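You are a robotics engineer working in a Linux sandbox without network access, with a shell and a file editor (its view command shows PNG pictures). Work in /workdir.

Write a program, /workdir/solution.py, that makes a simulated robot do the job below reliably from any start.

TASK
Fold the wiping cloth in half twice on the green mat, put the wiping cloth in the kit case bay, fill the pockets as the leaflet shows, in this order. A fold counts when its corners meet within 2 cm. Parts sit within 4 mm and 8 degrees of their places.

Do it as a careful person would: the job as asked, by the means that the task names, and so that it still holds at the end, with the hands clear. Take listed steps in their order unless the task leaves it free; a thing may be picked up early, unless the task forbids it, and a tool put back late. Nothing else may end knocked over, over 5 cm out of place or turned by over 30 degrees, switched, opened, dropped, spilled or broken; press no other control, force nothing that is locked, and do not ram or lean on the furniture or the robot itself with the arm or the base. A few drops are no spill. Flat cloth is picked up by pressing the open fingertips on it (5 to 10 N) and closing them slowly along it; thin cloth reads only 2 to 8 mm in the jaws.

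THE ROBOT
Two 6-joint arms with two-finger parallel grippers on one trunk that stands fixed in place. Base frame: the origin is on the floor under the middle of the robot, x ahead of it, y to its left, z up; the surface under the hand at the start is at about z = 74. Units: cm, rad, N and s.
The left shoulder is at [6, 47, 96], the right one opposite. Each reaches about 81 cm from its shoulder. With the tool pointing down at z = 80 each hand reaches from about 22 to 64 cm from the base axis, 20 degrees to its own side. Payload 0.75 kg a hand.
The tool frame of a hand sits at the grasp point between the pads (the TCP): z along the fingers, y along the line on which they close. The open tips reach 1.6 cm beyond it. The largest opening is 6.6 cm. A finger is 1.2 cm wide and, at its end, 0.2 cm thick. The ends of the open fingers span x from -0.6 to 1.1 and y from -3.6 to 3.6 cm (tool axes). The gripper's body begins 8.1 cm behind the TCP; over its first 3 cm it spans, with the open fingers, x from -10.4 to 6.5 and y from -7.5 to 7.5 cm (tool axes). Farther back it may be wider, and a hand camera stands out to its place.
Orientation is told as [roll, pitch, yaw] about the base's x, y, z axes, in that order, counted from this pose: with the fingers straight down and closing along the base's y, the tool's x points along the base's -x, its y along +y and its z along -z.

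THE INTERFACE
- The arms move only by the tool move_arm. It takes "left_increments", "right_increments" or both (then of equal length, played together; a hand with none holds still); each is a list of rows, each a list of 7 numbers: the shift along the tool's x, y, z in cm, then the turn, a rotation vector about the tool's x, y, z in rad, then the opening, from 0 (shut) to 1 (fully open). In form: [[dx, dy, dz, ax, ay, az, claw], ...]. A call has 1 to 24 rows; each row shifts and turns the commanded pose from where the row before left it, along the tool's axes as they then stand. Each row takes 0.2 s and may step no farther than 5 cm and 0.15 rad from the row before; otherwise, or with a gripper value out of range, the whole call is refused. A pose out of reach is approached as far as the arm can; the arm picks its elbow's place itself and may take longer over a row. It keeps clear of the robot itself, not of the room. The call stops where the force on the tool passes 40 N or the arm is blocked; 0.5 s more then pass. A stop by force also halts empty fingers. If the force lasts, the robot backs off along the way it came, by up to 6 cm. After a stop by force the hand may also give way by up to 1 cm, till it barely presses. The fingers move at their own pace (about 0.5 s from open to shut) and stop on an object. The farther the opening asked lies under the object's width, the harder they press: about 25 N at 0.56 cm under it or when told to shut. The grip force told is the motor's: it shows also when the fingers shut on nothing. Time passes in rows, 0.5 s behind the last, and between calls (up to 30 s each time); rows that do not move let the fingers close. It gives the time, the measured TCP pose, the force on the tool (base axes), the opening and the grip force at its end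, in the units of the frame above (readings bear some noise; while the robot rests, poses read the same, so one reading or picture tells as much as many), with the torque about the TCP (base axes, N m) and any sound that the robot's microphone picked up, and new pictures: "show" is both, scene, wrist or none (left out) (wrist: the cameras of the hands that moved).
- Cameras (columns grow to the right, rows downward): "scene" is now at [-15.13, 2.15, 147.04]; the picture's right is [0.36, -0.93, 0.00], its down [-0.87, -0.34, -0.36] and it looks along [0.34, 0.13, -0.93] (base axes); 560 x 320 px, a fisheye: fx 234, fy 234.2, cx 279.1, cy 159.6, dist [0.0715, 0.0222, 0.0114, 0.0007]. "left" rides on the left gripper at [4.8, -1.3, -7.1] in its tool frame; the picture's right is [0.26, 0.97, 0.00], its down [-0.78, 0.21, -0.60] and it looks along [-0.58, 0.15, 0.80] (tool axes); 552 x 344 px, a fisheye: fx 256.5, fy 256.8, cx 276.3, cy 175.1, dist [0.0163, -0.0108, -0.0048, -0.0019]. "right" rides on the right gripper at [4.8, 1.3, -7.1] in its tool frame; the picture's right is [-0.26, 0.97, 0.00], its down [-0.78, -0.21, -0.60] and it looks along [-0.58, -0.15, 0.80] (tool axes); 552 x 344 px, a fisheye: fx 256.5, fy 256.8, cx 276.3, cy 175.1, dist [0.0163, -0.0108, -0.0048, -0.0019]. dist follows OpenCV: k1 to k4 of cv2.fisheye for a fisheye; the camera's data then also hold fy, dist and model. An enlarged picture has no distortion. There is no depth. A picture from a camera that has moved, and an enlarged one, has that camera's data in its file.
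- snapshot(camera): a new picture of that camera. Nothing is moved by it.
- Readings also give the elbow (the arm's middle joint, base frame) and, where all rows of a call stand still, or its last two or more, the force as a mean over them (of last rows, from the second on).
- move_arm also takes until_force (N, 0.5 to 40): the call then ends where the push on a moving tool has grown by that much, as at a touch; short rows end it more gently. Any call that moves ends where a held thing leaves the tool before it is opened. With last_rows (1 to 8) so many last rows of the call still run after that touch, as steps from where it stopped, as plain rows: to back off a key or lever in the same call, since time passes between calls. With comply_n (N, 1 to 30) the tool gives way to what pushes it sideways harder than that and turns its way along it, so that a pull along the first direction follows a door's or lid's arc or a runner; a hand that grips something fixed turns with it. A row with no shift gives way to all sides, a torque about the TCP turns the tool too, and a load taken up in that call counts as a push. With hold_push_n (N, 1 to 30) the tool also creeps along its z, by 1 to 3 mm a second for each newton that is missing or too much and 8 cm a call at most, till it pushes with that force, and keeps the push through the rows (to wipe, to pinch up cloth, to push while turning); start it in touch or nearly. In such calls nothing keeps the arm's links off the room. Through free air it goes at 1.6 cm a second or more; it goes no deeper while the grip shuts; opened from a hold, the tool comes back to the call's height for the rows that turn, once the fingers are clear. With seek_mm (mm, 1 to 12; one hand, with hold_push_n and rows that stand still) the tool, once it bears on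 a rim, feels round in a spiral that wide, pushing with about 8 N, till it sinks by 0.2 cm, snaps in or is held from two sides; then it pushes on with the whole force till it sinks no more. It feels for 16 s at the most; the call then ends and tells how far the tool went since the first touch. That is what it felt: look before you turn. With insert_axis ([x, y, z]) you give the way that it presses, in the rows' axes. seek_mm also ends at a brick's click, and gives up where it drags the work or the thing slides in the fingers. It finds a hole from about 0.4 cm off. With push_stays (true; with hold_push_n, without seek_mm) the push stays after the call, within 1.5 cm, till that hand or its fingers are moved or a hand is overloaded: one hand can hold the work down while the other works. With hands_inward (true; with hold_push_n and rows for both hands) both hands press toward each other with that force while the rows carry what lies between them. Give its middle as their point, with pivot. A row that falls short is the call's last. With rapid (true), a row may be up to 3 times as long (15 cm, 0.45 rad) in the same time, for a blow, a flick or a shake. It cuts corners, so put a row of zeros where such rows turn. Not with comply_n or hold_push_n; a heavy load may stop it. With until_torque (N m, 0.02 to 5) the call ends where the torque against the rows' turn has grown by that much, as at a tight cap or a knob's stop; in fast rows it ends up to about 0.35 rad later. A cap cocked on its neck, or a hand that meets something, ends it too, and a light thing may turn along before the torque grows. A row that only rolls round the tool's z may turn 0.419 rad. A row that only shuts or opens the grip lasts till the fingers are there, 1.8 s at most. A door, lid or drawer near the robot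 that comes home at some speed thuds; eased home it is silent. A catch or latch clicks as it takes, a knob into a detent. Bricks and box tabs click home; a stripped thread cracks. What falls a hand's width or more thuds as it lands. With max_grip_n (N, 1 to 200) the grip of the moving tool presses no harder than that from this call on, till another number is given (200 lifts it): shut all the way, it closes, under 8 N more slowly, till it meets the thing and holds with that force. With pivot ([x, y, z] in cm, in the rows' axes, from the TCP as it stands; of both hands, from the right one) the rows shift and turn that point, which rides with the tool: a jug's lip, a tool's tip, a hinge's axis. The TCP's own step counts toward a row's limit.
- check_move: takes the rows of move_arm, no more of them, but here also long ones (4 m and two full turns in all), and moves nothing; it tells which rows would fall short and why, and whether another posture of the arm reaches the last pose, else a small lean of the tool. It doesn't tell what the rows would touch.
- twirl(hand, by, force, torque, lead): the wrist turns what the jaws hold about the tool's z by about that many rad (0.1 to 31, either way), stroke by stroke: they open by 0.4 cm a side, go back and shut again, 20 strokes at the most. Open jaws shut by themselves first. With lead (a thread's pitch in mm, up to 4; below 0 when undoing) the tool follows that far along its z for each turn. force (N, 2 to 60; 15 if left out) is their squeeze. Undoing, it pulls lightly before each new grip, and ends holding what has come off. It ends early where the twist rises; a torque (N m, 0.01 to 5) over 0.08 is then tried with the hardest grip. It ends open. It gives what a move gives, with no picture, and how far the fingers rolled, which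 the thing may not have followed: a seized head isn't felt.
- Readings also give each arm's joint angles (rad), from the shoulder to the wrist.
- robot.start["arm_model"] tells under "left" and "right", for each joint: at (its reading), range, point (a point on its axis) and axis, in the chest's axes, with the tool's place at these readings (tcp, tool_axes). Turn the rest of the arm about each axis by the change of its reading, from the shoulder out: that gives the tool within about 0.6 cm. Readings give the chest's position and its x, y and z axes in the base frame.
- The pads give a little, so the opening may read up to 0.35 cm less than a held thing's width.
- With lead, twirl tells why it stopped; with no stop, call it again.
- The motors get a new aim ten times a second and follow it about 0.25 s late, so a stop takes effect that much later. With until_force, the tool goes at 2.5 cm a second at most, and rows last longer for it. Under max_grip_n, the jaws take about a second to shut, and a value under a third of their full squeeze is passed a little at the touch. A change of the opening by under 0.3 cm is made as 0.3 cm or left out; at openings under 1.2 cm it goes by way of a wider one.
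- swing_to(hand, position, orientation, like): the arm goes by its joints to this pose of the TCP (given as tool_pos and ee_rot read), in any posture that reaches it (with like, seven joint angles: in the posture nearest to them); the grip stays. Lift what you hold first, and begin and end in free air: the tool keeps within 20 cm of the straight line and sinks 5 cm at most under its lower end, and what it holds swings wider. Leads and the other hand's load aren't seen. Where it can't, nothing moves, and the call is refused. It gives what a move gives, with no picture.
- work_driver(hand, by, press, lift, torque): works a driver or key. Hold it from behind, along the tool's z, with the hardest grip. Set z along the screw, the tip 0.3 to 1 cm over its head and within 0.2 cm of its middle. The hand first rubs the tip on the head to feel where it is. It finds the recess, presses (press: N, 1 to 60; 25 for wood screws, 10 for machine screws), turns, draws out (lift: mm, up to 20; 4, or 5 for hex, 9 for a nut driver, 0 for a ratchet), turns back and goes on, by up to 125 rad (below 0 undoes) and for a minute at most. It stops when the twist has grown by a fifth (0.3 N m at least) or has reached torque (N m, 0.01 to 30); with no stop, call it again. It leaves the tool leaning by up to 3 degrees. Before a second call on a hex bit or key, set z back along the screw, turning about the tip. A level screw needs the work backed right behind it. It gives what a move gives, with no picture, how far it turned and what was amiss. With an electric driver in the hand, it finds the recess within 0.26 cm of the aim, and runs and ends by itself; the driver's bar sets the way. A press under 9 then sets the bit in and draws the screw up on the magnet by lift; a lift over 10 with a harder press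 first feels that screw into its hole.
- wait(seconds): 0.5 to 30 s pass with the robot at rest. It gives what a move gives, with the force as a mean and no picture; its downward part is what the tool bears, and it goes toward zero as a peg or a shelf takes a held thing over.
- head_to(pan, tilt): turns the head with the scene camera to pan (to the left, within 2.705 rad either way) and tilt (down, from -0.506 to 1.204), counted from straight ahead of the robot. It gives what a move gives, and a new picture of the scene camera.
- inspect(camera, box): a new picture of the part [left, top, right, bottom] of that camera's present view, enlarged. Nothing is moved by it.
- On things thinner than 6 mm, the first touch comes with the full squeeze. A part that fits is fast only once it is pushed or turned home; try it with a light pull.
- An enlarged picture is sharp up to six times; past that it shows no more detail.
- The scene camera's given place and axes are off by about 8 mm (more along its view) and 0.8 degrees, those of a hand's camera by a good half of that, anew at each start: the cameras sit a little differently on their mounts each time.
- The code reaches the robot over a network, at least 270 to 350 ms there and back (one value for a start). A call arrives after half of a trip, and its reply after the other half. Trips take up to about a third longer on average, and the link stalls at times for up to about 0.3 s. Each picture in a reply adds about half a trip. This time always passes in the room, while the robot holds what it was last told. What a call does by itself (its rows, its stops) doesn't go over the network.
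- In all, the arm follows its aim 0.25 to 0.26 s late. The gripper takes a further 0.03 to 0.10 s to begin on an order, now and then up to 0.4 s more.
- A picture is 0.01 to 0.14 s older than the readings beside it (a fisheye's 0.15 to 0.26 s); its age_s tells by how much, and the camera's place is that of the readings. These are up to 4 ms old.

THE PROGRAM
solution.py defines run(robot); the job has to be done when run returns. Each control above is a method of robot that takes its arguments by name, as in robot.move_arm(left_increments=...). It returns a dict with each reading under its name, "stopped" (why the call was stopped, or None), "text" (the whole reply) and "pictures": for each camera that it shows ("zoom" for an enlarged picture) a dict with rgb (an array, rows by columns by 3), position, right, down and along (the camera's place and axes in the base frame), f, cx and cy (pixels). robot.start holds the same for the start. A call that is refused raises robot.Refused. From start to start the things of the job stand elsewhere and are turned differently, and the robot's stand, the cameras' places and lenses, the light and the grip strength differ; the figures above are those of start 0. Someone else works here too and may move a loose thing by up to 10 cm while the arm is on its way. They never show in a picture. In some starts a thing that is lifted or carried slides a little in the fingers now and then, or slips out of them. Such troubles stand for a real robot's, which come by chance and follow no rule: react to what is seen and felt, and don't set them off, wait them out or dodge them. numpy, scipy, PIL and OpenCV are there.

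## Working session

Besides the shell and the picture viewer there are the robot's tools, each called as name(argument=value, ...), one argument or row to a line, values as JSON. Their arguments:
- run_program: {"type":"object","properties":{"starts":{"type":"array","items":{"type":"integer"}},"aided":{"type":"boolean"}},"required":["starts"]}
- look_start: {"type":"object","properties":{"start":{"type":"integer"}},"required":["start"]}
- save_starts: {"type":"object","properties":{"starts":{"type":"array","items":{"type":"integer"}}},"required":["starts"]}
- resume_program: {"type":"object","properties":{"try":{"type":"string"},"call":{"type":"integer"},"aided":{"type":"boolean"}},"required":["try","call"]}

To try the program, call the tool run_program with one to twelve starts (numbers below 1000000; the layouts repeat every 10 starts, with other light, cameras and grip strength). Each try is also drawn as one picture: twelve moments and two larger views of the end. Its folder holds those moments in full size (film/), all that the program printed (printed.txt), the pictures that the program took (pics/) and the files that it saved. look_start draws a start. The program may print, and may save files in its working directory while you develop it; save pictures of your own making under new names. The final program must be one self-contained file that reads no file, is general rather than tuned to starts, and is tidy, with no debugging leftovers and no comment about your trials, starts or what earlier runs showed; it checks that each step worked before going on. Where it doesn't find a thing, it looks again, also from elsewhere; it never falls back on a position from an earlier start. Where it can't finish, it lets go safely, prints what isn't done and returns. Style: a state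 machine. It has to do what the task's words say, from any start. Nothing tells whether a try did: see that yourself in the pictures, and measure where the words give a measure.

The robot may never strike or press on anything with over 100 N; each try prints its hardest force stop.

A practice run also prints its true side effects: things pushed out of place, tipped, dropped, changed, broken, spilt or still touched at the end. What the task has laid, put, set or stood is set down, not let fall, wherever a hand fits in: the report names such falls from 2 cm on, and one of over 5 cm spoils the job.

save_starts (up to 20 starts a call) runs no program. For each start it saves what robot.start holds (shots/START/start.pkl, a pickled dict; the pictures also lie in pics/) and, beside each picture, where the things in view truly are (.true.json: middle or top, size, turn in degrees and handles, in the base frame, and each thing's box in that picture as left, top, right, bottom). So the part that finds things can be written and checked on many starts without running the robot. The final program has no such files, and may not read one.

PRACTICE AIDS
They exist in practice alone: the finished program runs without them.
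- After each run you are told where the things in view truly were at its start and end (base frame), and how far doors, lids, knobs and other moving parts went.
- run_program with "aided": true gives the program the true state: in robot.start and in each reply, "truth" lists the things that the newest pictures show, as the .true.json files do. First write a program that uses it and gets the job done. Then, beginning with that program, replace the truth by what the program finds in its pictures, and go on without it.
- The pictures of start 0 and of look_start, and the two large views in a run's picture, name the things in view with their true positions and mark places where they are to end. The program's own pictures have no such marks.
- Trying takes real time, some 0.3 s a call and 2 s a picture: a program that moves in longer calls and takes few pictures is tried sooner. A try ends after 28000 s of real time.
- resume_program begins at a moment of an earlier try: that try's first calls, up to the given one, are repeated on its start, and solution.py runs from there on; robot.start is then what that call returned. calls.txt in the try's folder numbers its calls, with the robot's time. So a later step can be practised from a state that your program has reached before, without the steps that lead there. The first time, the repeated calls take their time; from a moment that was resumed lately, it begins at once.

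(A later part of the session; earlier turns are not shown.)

run_program(
  starts=[1,12,23,30,45,56,67,78,89,92,106,113],
  aided=true,
)

```text
start 1: the program ran to its end; ended at 192 s after 99 calls; force stops 0; side effects: none; picture: runs/039_start1/film.png
truly, at the start (base frame, cm): wiping cloth middle [48.6, -0.1, 74.1], its own corners [[30.6, 15.3, 74.1], [33.2, -16.9, 74.1], [65.5, -14.9, 74.1], [62.9, 17.3, 74.1]], 100% lying open; green mat top [48.5, 0.0, 74.0], turned -90.0 degrees; kit case bay top [41.4, -34.6, 74.4], turned -110.0 degrees; kit case middle [46.9, -36.6, 76.0], turned -110.0 degrees; air duster can middle [58.2, 45.7, 78.8], turned 67.0 degrees; swab tube middle [27.6, 26.1, 78.2], turned 11.0 degrees; solvent bottle middle [38.5, 38.1, 78.2], turned -166.0 degrees; grease stick middle [49.1, 36.4, 77.7], turned -159.0 degrees; wipes box middle [48.0, 29.0, 76.9], turned 17.0 degrees; ferrule cleaner middle [68.4, 27.1, 78.0], turned -70.0 degrees; eye loupe middle [55.3, 38.1, 76.5], turned -148.0 degrees; dust cap pot middle [63.0, 27.1, 76.5], turned -57.0 degrees
truly, at the end (base frame, cm): wiping cloth middle [36.1, 5.0, 74.8], its own corners [[43.5, -5.4, 74.1], [45.0, 1.6, 74.3], [44.5, 1.7, 74.1], [41.5, -5.4, 74.1]], 29% lying open; green mat top [48.5, 0.0, 74.0], turned -90.0 degrees; kit case bay top [41.4, -34.6, 74.4], turned -110.0 degrees; kit case middle [46.9, -36.6, 76.0], turned -110.0 degrees; air duster can middle [58.2, 45.7, 78.8], turned 67.0 degrees; swab tube middle [27.6, 26.1, 78.2], turned 11.0 degrees; solvent bottle middle [38.5, 38.1, 78.2], turned -166.0 degrees; grease stick middle [49.1, 36.4, 77.7], turned -159.0 degrees; wipes box middle [48.0, 29.0, 76.9], turned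 17.0 degrees; ferrule cleaner middle [68.4, 27.1, 78.0], turned -70.0 degrees; eye loupe middle [55.3, 38.1, 76.5], turned -148.0 degrees; dust cap pot middle [63.0, 27.1, 76.5], turned -57.0 degrees; black coax plug middle [42.7, -56.6, 74.7], turned 86.0 degrees; black coax jumper middle [34.1, -59.0, 74.3]; yellow coax plug middle [50.3, -56.6, 74.7], turned -93.0 degrees; black coax plug middle [42.7, -61.4, 74.7], turned 85.0 degrees

start 12: the program ran to its end; ended at 195 s after 100 calls; force stops 0; side effects: none; picture: runs/039_start12/film.png
truly, at the start (base frame, cm): wiping cloth middle [46.5, 2.5, 74.1], its own corners [[28.0, 17.2, 74.1], [31.8, -14.9, 74.1], [63.9, -11.6, 74.1], [60.1, 20.4, 74.1]], 100% lying open; green mat top [48.5, 0.0, 74.0], turned -90.0 degrees; kit case bay top [45.9, -32.7, 74.4], turned -87.0 degrees; kit case middle [51.8, -32.4, 76.0], turned -87.0 degrees; air duster can middle [33.8, 42.9, 78.8], turned 108.0 degrees; swab tube middle [44.9, 26.8, 78.2], turned 20.0 degrees; solvent bottle middle [50.8, 31.5, 78.2], turned 27.0 degrees; grease stick middle [67.6, 42.3, 77.7], turned 81.0 degrees; wipes box middle [47.7, 41.4, 76.9], turned -134.0 degrees; ferrule cleaner middle [68.7, 27.5, 78.0], turned 110.0 degrees; eye loupe middle [54.2, 44.1, 76.5], turned -32.0 degrees; dust cap pot middle [31.1, 31.9, 76.5], turned -146.0 degrees
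truly, at the end (base frame, cm): wiping cloth middle [36.5, 5.6, 74.6], its own corners [[44.4, -3.3, 74.1], [44.7, -0.6, 74.2], [44.3, -0.9, 74.1], [42.3, -3.1, 74.1]], 27% lying open; green mat top [48.5, 0.0, 74.0], turned -90.0 degrees; kit case bay top [45.9, -32.7, 74.4], turned -87.0 degrees; kit case middle [51.8, -32.4, 76.0], turned -87.0 degrees; air duster can middle [33.8, 42.9, 78.8], turned 108.0 degrees; swab tube middle [44.9, 26.8, 78.2], turned 20.0 degrees; solvent bottle middle [50.8, 31.5, 78.2], turned 27.0 degrees; grease stick middle [67.6, 42.3, 77.7], turned 81.0 degrees; wipes box middle [47.7, 41.4, 76.9], turned -134.0 degrees; ferrule cleaner middle [68.7, 27.5, 78.0], turned 110.0 degrees; dust cap pot middle [31.1, 31.9, 76.5], turned -146.0 degrees; black coax plug middle [42.7, -56.6, 74.7], turned 86.0 degrees; black coax jumper middle [34.1, -59.0, 74.3]; yellow coax plug middle [50.3, -56.6, 74.7], turned -93.0 degrees; black coax plug middle [42.7, -61.4, 74.7], turned 85.0 degrees; yellow coax plug middle [50.3, -61.4, 74.7], turned -91.0 degrees

start 23: the program ran to its end; ended at 182 s after 94 calls; force stops 0; side effects: none; picture: runs/039_start23/film.png
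truly, at the start (base frame, cm): wiping cloth middle [39.8, 6.1, 74.1], its own corners [[24.3, 23.9, 74.1], [22.4, -8.4, 74.1], [54.5, -10.9, 74.1], [56.5, 21.3, 74.1]], 100% lying open; green mat top [43.5, 5.0, 74.0], turned -90.0 degrees; kit case bay top [40.2, -36.2, 74.4], turned -89.0 degrees; kit case middle [46.1, -36.2, 76.0], turned -89.0 degrees; air duster can middle [51.9, 37.9, 78.8], turned -20.0 degrees; swab tube middle [30.0, 34.2, 78.2], turned 108.0 degrees; solvent bottle middle [65.4, 30.3, 78.2], turned 106.0 degrees; grease stick middle [59.5, 32.1, 77.7], turned -95.0 degrees; wipes box middle [35.9, 50.6, 76.9], turned -119.0 degrees; ferrule cleaner middle [23.8, 36.1, 78.0], turned 35.0 degrees; eye loupe middle [42.4, 40.3, 76.5], turned 45.0 degrees; dust cap pot middle [68.0, 43.3, 76.5], turned 7.0 degrees
truly, at the end (base frame, cm): wiping cloth middle [37.1, 4.7, 74.9], its own corners [[47.3, -1.2, 74.1], [43.6, -1.4, 74.3], [42.8, -4.0, 74.1], [44.7, -3.8, 74.1]], 29% lying open; green mat top [43.5, 5.0, 74.0], turned -90.0 degrees; kit case bay top [40.2, -36.2, 74.4], turned -89.0 degrees; kit case middle [46.1, -36.2, 76.0], turned -89.0 degrees; air duster can middle [51.9, 37.9, 78.8], turned -20.0 degrees; swab tube middle [30.0, 34.2, 78.2], turned 108.0 degrees; solvent bottle middle [65.4, 30.3, 78.2], turned 106.0 degrees; grease stick middle [59.5, 32.1, 77.7], turned -95.0 degrees; wipes box middle [35.9, 50.6, 76.9], turned -119.0 degrees; ferrule cleaner middle [23.8, 36.1, 78.0], turned 35.0 degrees; eye loupe middle [42.4, 40.3, 76.5], turned 45.0 degrees; dust cap pot middle [68.0, 43.3, 76.5], turned 7.0 degrees; black coax plug middle [37.7, -51.6, 74.7], turned 86.0 degrees; yellow coax plug middle [45.3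, -51.6, 74.7], turned -93.0 degrees; black coax jumper middle [29.1, -54.0, 74.3]; black coax plug middle [37.7, -56.4, 74.7], turned 85.0 degrees

start 30: the program ran to its end; ended at 185 s after 100 calls; force stops 0; side effects: none; picture: runs/039_start30/film.png
truly, at the start (base frame, cm): wiping cloth middle [48.6, 9.9, 74.1], its own corners [[30.6, 25.3, 74.1], [33.3, -6.9, 74.1], [65.5, -4.9, 74.1], [62.9, 27.3, 74.1]], 100% lying open; green mat top [48.5, 10.0, 74.0], turned -90.0 degrees; kit case bay top [52.5, -25.8, 74.4], turned 86.0 degrees; kit case middle [46.6, -25.3, 76.0], turned 86.0 degrees; air duster can middle [72.6, 31.2, 78.8], turned -16.0 degrees; swab tube middle [32.3, 37.9, 78.2], turned -21.0 degrees; solvent bottle middle [58.7, 54.7, 78.2], turned -72.0 degrees; grease stick middle [49.1, 57.6, 77.7], turned 135.0 degrees; wipes box middle [37.7, 56.0, 76.9], turned -66.0 degrees; ferrule cleaner middle [59.5, 42.1, 78.0], turned 2.0 degrees; eye loupe middle [31.7, 58.3, 76.5], turned 137.0 degrees; dust cap pot middle [51.2, 33.6, 76.5], turned 147.0 degrees
truly, at the end (base frame, cm): wiping cloth middle [36.0, 12.1, 74.8], its own corners [[41.9, 2.9, 74.2], [41.2, 5.7, 74.1], [39.4, 5.3, 74.1], [39.8, 3.1, 74.1]], 24% lying open; green mat top [48.5, 10.0, 74.0], turned -90.0 degrees; kit case bay top [52.5, -25.8, 74.4], turned 86.0 degrees; kit case middle [46.6, -25.3, 76.0], turned 86.0 degrees; air duster can middle [72.6, 31.2, 78.8], turned -16.0 degrees; swab tube middle [32.3, 37.9, 78.2], turned -21.0 degrees; solvent bottle middle [58.7, 54.7, 78.2], turned -72.0 degrees; grease stick middle [49.1, 57.6, 77.7], turned 135.0 degrees; wipes box middle [37.7, 56.0, 76.9], turned -66.0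 degrees; ferrule cleaner middle [59.5, 42.1, 78.0], turned 2.0 degrees; eye loupe middle [31.7, 58.3, 76.5], turned 137.0 degrees; dust cap pot middle [51.2, 33.6, 76.5], turned 147.0 degrees; black coax jumper middle [34.1, -49.0, 74.3]; black coax plug middle [42.7, -46.6, 74.7], turned 86.0 degrees; black coax plug middle [42.7, -51.4, 74.7], turned 85.0 degrees; yellow coax plug middle [50.3, -46.6, 74.7], turned -93.0 degrees

start 45: the program ran to its end; ended at 194 s after 99 calls; force stops 0; side effects: none; picture: runs/039_start45/film.png
truly, at the start (base frame, cm): wiping cloth middle [51.0, 3.8, 74.1], its own corners [[34.1, 20.3, 74.1], [34.7, -12.0, 74.1], [67.0, -12.1, 74.1], [66.5, 20.2, 74.1]], 100% lying open; green mat top [48.5, 0.0, 74.0], turned -90.0 degrees; kit case bay top [45.5, -30.7, 74.4], turned -175.0 degrees; kit case middle [46.0, -36.6, 76.0], turned -175.0 degrees; air duster can middle [63.5, 35.5, 78.8], turned 47.0 degrees; swab tube middle [46.2, 27.2, 78.2], turned -122.0 degrees; solvent bottle middle [68.9, 28.1, 78.2], turned 156.0 degrees; grease stick middle [70.5, 36.6, 77.7], turned -84.0 degrees; wipes box middle [50.7, 36.4, 76.9], turned 174.0 degrees; ferrule cleaner middle [32.8, 40.3, 78.0], turned -67.0 degrees; eye loupe middle [73.7, 21.3, 76.5], turned -116.0 degrees; dust cap pot middle [35.2, 29.7, 76.5], turned 148.0 degrees
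truly, at the end (base frame, cm): wiping cloth middle [36.0, 5.2, 75.1], its own corners [[44.8, 0.4, 74.6], [44.1, -1.6, 74.2], [43.7, -3.1, 74.1], [44.0, -0.9, 74.6]], 27% lying open; green mat top [48.5, 0.0, 74.0], turned -90.0 degrees; kit case bay top [45.5, -30.7, 74.4], turned -175.0 degrees; kit case middle [46.0, -36.6, 76.0], turned -175.0 degrees; air duster can middle [63.5, 35.5, 78.8], turned 47.0 degrees; swab tube middle [46.2, 27.2, 78.2], turned -122.0 degrees; solvent bottle middle [68.9, 28.1, 78.2], turned 156.0 degrees; grease stick middle [70.5, 36.6, 77.7], turned -84.0 degrees; wipes box middle [50.7, 36.4, 76.9], turned 174.0 degrees; ferrule cleaner middle [32.8, 40.3, 78.0], turned -67.0 degrees; eye loupe middle [73.7, 21.3, 76.5], turned -116.0 degrees; dust cap pot middle [35.2, 29.7, 76.5], turned 148.0 degrees; black coax plug middle [42.7, -56.6, 74.7], turned 86.0 degrees; black coax jumper middle [34.1, -59.0, 74.3]; yellow coax plug middle [50.3, -56.6, 74.7], turned -93.0 degrees; black coax plug middle [42.7, -61.4, 74.7], turned 85.0 degrees

start 56: the program ran to its end; ended at 187 s after 94 calls; force stops 0; side effects: none; picture: runs/039_start56/film.png
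truly, at the start (base frame, cm): wiping cloth middle [43.2, 8.7, 74.1], its own corners [[24.7, 23.4, 74.1], [28.5, -8.7, 74.1], [60.6, -5.4, 74.1], [56.8, 26.6, 74.1]], 100% lying open; green mat top [43.5, 5.0, 74.0], turned -90.0 degrees; kit case bay top [38.0, -32.7, 74.4], turned -91.0 degrees; kit case middle [43.9, -32.8, 76.0], turned -91.0 degrees; air duster can middle [29.5, 54.3, 78.8], turned -9.0 degrees; swab tube middle [46.1, 38.1, 78.2], turned -157.0 degrees; solvent bottle middle [63.3, 42.7, 78.2], turned -18.0 degrees; grease stick middle [50.5, 29.3, 77.7], turned -138.0 degrees; wipes box middle [54.1, 36.0, 76.9], turned -44.0 degrees; ferrule cleaner middle [27.6, 43.0, 78.0], turned -79.0 degrees; eye loupe middle [36.3, 33.0, 76.5], turned 168.0 degrees; dust cap pot middle [27.9, 32.9, 76.5], turned 120.0 degrees; leaflet middle [72.6, -17.7, 87.3], turned -90.0 degrees
truly, at the end (base frame, cm): wiping cloth middle [37.0, 9.7, 74.9], its own corners [[43.2, 17.6, 74.1], [41.5, 13.3, 74.1], [39.2, -3.6, 74.1], [41.6, -3.1, 74.1]], 35% lying open; green mat top [43.5, 5.0, 74.0], turned -90.0 degrees; kit case bay top [38.0, -32.7, 74.4], turned -91.0 degrees; kit case middle [43.9, -32.8, 76.0], turned -91.0 degrees; air duster can middle [29.5, 54.3, 78.8], turned -9.0 degrees; swab tube middle [46.1, 38.1, 78.2], turned -157.0 degrees; solvent bottle middle [63.3, 42.7, 78.2], turned -18.0 degrees; grease stick middle [50.5, 29.3, 77.7], turned -138.0 degrees; wipes box middle [54.1, 36.0, 76.9], turned -44.0 degrees; ferrule cleaner middle [27.6, 43.0, 78.0], turned -79.0 degrees; eye loupe middle [36.3, 33.0, 76.5], turned 168.0 degrees; dust cap pot middle [27.9, 32.9, 76.5], turned 120.0 degrees; black coax plug middle [37.7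, -51.6, 74.7], turned 86.0 degrees; yellow coax plug middle [45.3, -51.6, 74.7], turned -93.0 degrees; black coax jumper middle [29.1, -54.0, 74.3]; black coax plug middle [37.7, -56.4, 74.7], turned 85.0 degrees

start 67: the program ran to its end; ended at 197 s after 99 calls; force stops 0; side effects: none; picture: runs/039_start67/film.png
truly, at the start (base frame, cm): wiping cloth middle [43.6, 4.9, 74.1], its own corners [[25.6, 20.3, 74.1], [28.3, -11.9, 74.1], [60.5, -9.9, 74.1], [57.9, 22.3, 74.1]], 100% lying open; green mat top [43.5, 5.0, 74.0], turned -90.0 degrees; kit case bay top [32.6, -28.9, 74.4], turned -83.0 degrees; kit case middle [38.4, -28.1, 76.0], turned -83.0 degrees; air duster can middle [67.7, 31.7, 78.8], turned 178.0 degrees; swab tube middle [55.0, 39.2, 78.2], turned 94.0 degrees; solvent bottle middle [62.0, 41.6, 78.2], turned -97.0 degrees; grease stick middle [45.6, 43.5, 77.7], turned -135.0 degrees; wipes box middle [23.9, 32.2, 76.9], turned 119.0 degrees; ferrule cleaner middle [22.7, 38.9, 78.0], turned 66.0 degrees; eye loupe middle [36.2, 40.8, 76.5], turned 111.0 degrees; dust cap pot middle [40.4, 29.4, 76.5], turned 153.0 degrees
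truly, at the end (base frame, cm): wiping cloth middle [37.1, 9.6, 75.1], its own corners [[44.6, 0.7, 74.1], [44.9, 3.7, 74.1], [43.2, 2.6, 74.1], [42.3, 0.4, 74.1]], 26% lying open; green mat top [43.5, 5.0, 74.0], turned -90.0 degrees; kit case bay top [32.6, -28.9, 74.4], turned -83.0 degrees; kit case middle [38.4, -28.1, 76.0], turned -83.0 degrees; air duster can middle [67.7, 31.7, 78.8], turned 178.0 degrees; swab tube middle [55.0, 39.2, 78.2], turned 94.0 degrees; solvent bottle middle [62.0, 41.6, 78.2], turned -97.0 degrees; grease stick middle [45.6, 43.5, 77.7], turned -135.0 degrees; wipes box middle [23.9, 32.2, 76.9], turned 119.0 degrees; ferrule cleaner middle [22.7, 38.9, 78.0], turned 66.0 degrees; eye loupe middle [36.2, 40.8, 76.5], turned 111.0 degrees; dust cap pot middle [40.4, 29.4, 76.5], turned 153.0 degrees; black coax plug middle [37.7, -51.6, 74.7], turned 86.0 degrees; yellow coax plug middle [45.3, -51.6, 74.7], turned -93.0 degrees; black coax jumper middle [29.1, -54.0, 74.3]; black coax plug middle [37.7, -56.4, 74.7], turned 85.0 degrees

start 78: the program ran to its end; ended at 192 s after 99 calls; force stops 0; side effects: none; picture: runs/039_start78/film.png
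truly, at the start (base frame, cm): wiping cloth middle [48.6, -0.1, 74.1], its own corners [[30.6, 15.3, 74.1], [33.2, -16.9, 74.1], [65.5, -14.9, 74.1], [62.9, 17.3, 74.1]], 100% lying open; green mat top [48.5, 0.0, 74.0], turned -90.0 degrees; kit case bay top [41.8, -32.9, 74.4], turned -96.0 degrees; kit case middle [47.6, -33.5, 76.0], turned -96.0 degrees; air duster can middle [44.8, 29.6, 78.8], turned 157.0 degrees; swab tube middle [57.2, 37.9, 78.2], turned 38.0 degrees; solvent bottle middle [71.9, 23.8, 78.2], turned -29.0 degrees; grease stick middle [65.0, 27.0, 77.7], turned -102.0 degrees; wipes box middle [45.1, 46.9, 76.9], turned 16.0 degrees; ferrule cleaner middle [29.2, 33.0, 78.0], turned -178.0 degrees; eye loupe middle [36.5, 38.9, 76.5], turned -155.0 degrees; dust cap pot middle [30.0, 27.2, 76.5], turned 41.0 degrees
truly, at the end (base frame, cm): wiping cloth middle [36.3, 3.0, 74.9], its own corners [[46.0, -4.6, 74.1], [42.5, -5.0, 74.1], [41.4, -5.9, 74.1], [44.1, -4.3, 74.3]], 28% lying open; green mat top [48.5, 0.0, 74.0], turned -90.0 degrees; kit case bay top [41.8, -32.9, 74.4], turned -96.0 degrees; kit case middle [47.6, -33.5, 76.0], turned -96.0 degrees; air duster can middle [44.8, 29.6, 78.8], turned 157.0 degrees; swab tube middle [57.2, 37.9, 78.2], turned 38.0 degrees; solvent bottle middle [71.9, 23.8, 78.2], turned -29.0 degrees; grease stick middle [65.0, 27.0, 77.7], turned -102.0 degrees; wipes box middle [45.1, 46.9, 76.9], turned 16.0 degrees; ferrule cleaner middle [29.2, 33.0, 78.0], turned -178.0 degrees; eye loupe middle [36.5, 38.9, 76.5], turned -155.0 degrees; dust cap pot middle [30.0, 27.2, 76.5], turned 41.0 degrees; black coax plug middle [42.7, -56.6, 74.7], turned 86.0 degrees; black coax jumper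 middle [34.1, -59.0, 74.3]; yellow coax plug middle [50.3, -56.6, 74.7], turned -93.0 degrees; black coax plug middle [42.7, -61.4, 74.7], turned 85.0 degrees

start 89: the program ran to its end; ended at 180 s after 94 calls; force stops 0; side effects: none; picture: runs/039_start89/film.png
truly, at the start (base frame, cm): wiping cloth middle [44.6, -0.9, 74.1], its own corners [[30.2, 17.8, 74.1], [26.3, -14.3, 74.1], [58.3, -18.8, 74.1], [62.2, 13.3, 74.1]], 100% lying open; green mat top [48.5, 0.0, 74.0], turned -90.0 degrees; kit case bay top [42.6, -38.0, 74.4], turned -76.0 degrees; kit case middle [48.4, -36.5, 76.0], turned -76.0 degrees; air duster can middle [40.0, 27.9, 78.8], turned 179.0 degrees; swab tube middle [34.0, 39.7, 78.2], turned -139.0 degrees; solvent bottle middle [31.2, 33.3, 78.2], turned 16.0 degrees; grease stick middle [50.8, 37.9, 77.7], turned -91.0 degrees; wipes box middle [58.6, 46.1, 76.9], turned -178.0 degrees; ferrule cleaner middle [54.2, 30.2, 78.0], turned -49.0 degrees; eye loupe middle [75.5, 21.2, 76.5], turned -29.0 degrees; dust cap pot middle [40.5, 35.8, 76.5], turned -48.0 degrees
truly, at the end (base frame, cm): wiping cloth middle [35.9, 4.7, 74.5], its own corners [[42.5, -4.4, 74.1], [43.2, -2.4, 74.3], [43.0, -3.4, 74.1], [42.3, -4.4, 74.3]], 28% lying open; green mat top [48.5, 0.0, 74.0], turned -90.0 degrees; kit case bay top [42.6, -38.0, 74.4], turned -76.0 degrees; kit case middle [48.4, -36.5, 76.0], turned -76.0 degrees; air duster can middle [40.0, 27.9, 78.8], turned 179.0 degrees; swab tube middle [34.0, 39.7, 78.2], turned -139.0 degrees; solvent bottle middle [31.2, 33.3, 78.2], turned 16.0 degrees; grease stick middle [50.8, 37.9, 77.7], turned -91.0 degrees; wipes box middle [58.6, 46.1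, 76.9], turned -178.0 degrees; ferrule cleaner middle [54.2, 30.2, 78.0], turned -49.0 degrees; eye loupe middle [75.5, 21.2, 76.5], turned -29.0 degrees; dust cap pot middle [40.5, 35.8, 76.5], turned -48.0 degrees; black coax plug middle [42.7, -56.6, 74.7], turned 86.0 degrees; black coax jumper middle [34.1, -59.0, 74.3]; yellow coax plug middle [50.3, -56.6, 74.7], turned -93.0 degrees; black coax plug middle [42.7, -61.4, 74.7], turned 85.0 degrees

start 92: the program ran to its end; ended at 171 s after 85 calls; force stops 0; side effects: kit cloth is still touched; picture: runs/039_start92/film.png
truly, at the start (base frame, cm): wiping cloth middle [46.5, 2.5, 74.1], its own corners [[28.0, 17.2, 74.1], [31.8, -14.9, 74.1], [63.9, -11.7, 74.1], [60.1, 20.4, 74.1]], 100% lying open; green mat top [48.5, 0.0, 74.0], turned -90.0 degrees; kit case bay top [45.9, -32.8, 74.4], turned -87.0 degrees; kit case middle [51.8, -32.4, 76.0], turned -87.0 degrees; air duster can middle [33.8, 42.9, 78.8], turned 108.0 degrees; swab tube middle [44.9, 26.8, 78.2], turned 20.0 degrees; solvent bottle middle [50.8, 31.5, 78.2], turned 27.0 degrees; grease stick middle [67.7, 42.3, 77.7], turned 81.0 degrees; wipes box middle [47.7, 41.3, 76.9], turned -134.0 degrees; ferrule cleaner middle [68.7, 27.5, 78.0], turned 110.0 degrees; eye loupe middle [54.2, 44.1, 76.5], turned -32.0 degrees; dust cap pot middle [31.2, 31.9, 76.5], turned -146.0 degrees
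truly, at the end (base frame, cm): wiping cloth middle [41.1, 4.6, 75.3], its own corners [[54.8, -5.2, 74.1], [27.8, -2.4, 74.1], [26.7, -2.6, 74.1], [53.5, -5.4, 74.2]], 47% lying open; green mat top [48.5, 0.0, 74.0], turned -90.0 degrees; kit case bay top [45.9, -32.8, 74.4], turned -87.0 degrees; kit case middle [51.8, -32.4, 76.0], turned -87.0 degrees; air duster can middle [33.8, 42.9, 78.8], turned 108.0 degrees; swab tube middle [44.9, 26.8, 78.2], turned 20.0 degrees; solvent bottle middle [50.8, 31.5, 78.2], turned 27.0 degrees; grease stick middle [67.7, 42.3, 77.7], turned 81.0 degrees; wipes box middle [47.7, 41.3, 76.9], turned -134.0 degrees; ferrule cleaner middle [68.7, 27.5, 78.0], turned 110.0 degrees; eye loupe middle [54.2, 44.1, 76.5], turned -32.0 degrees; dust cap pot middle [31.2, 31.9, 76.5], turned -146.0 degrees; leaflet middle [81.1, -18.3, 87.3], turned -93.0 degrees

start 106: the program ran to its end; ended at 186 s after 99 calls; force stops 0; side effects: none; picture: runs/039_start106/film.png
truly, at the start (base frame, cm): wiping cloth middle [43.2, 8.7, 74.1], its own corners [[24.7, 23.4, 74.1], [28.5, -8.7, 74.1], [60.6, -5.5, 74.1], [56.8, 26.6, 74.1]], 100% lying open; green mat top [43.5, 5.0, 74.0], turned -90.0 degrees; kit case bay top [38.0, -32.7, 74.4], turned -91.0 degrees; kit case middle [43.9, -32.9, 76.0], turned -91.0 degrees; air duster can middle [29.5, 54.3, 78.8], turned -9.0 degrees; swab tube middle [46.2, 38.1, 78.2], turned -157.0 degrees; solvent bottle middle [63.3, 42.7, 78.2], turned -18.0 degrees; grease stick middle [50.5, 29.3, 77.7], turned -138.0 degrees; wipes box middle [54.2, 36.0, 76.9], turned -44.0 degrees; ferrule cleaner middle [27.6, 42.9, 78.0], turned -79.0 degrees; eye loupe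 middle [36.3, 33.0, 76.5], turned 168.0 degrees; dust cap pot middle [27.9, 32.9, 76.5], turned 120.0 degrees
truly, at the end (base frame, cm): wiping cloth middle [36.4, 6.3, 74.7], its own corners [[42.0, -4.1, 74.1], [45.8, 1.8, 74.2], [45.0, 0.9, 74.3], [39.9, -4.1, 74.1]], 29% lying open; green mat top [43.5, 5.0, 74.0], turned -90.0 degrees; kit case bay top [38.0, -32.7, 74.4], turned -91.0 degrees; kit case middle [43.9, -32.9, 76.0], turned -91.0 degrees; air duster can middle [29.5, 54.3, 78.8], turned -9.0 degrees; swab tube middle [46.2, 38.1, 78.2], turned -157.0 degrees; solvent bottle middle [63.3, 42.7, 78.2], turned -18.0 degrees; grease stick middle [50.5, 29.3, 77.7], turned -138.0 degrees; wipes box middle [54.2, 36.0, 76.9], turned -44.0 degrees; ferrule cleaner middle [27.6, 42.9, 78.0], turned -79.0 degrees; eye loupe middle [36.3, 33.0, 76.5], turned 168.0 degrees; dust cap pot middle [27.9, 32.9, 76.5], turned 120.0 degrees; black coax plug middle [37.7, -51.6, 74.7], turned 86.0 degrees; yellow coax plug middle [45.3, -51.6, 74.7], turned -93.0 degrees; black coax jumper middle [29.1, -54.0, 74.3]; black coax plug middle [37.7, -56.4, 74.7], turned 85.0 degrees

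start 113: the program ran to its end; ended at 194 s after 94 calls; force stops 0; side effects: none; picture: runs/039_start113/film.png
truly, at the start (base frame, cm): wiping cloth middle [39.8, 6.1, 74.1], its own corners [[24.3, 23.9, 74.1], [22.4, -8.4, 74.1], [54.5, -10.9, 74.1], [56.5, 21.3, 74.1]], 100% lying open; green mat top [43.5, 5.0, 74.0], turned -90.0 degrees; kit case bay top [40.2, -36.2, 74.4], turned -89.0 degrees; kit case middle [46.1, -36.2, 76.0], turned -89.0 degrees; air duster can middle [51.9, 37.9, 78.8], turned -20.0 degrees; swab tube middle [30.0, 34.2, 78.2], turned 108.0 degrees; solvent bottle middle [65.4, 30.3, 78.2], turned 106.0 degrees; grease stick middle [59.5, 32.1, 77.7], turned -95.0 degrees; wipes box middle [35.9, 50.6, 76.9], turned -119.0 degrees; ferrule cleaner middle [23.8, 36.1, 78.0], turned 35.0 degrees; eye loupe middle [42.4, 40.3, 76.5], turned 45.0 degrees; dust cap pot middle [68.0, 43.3, 76.5], turned 7.0 degrees
truly, at the end (base frame, cm): wiping cloth middle [37.7, 9.4, 74.8], its own corners [[44.2, 14.2, 74.1], [44.0, 12.6, 74.1], [39.2, -5.0, 74.1], [41.5, -4.8, 74.1]], 38% lying open; green mat top [43.5, 5.0, 74.0], turned -90.0 degrees; kit case bay top [40.2, -36.2, 74.4], turned -89.0 degrees; kit case middle [46.1, -36.2, 76.0], turned -89.0 degrees; air duster can middle [51.9, 37.9, 78.8], turned -20.0 degrees; swab tube middle [30.0, 34.2, 78.2], turned 108.0 degrees; solvent bottle middle [65.4, 30.3, 78.2], turned 106.0 degrees; grease stick middle [59.5, 32.1, 77.7], turned -95.0 degrees; wipes box middle [35.9, 50.6, 76.9], turned -119.0 degrees; ferrule cleaner middle [23.8, 36.1, 78.0], turned 35.0 degrees; eye loupe middle [42.4, 40.3, 76.5], turned 45.0 degrees; dust cap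 pot middle [68.0, 43.3, 76.5], turned 7.0 degrees; black coax plug middle [37.7, -51.6, 74.7], turned 86.0 degrees; yellow coax plug middle [45.3, -51.6, 74.7], turned -93.0 degrees; black coax jumper middle [29.1, -54.0, 74.3]; black coax plug middle [37.7, -56.4, 74.7], turned 85.0 degrees
```

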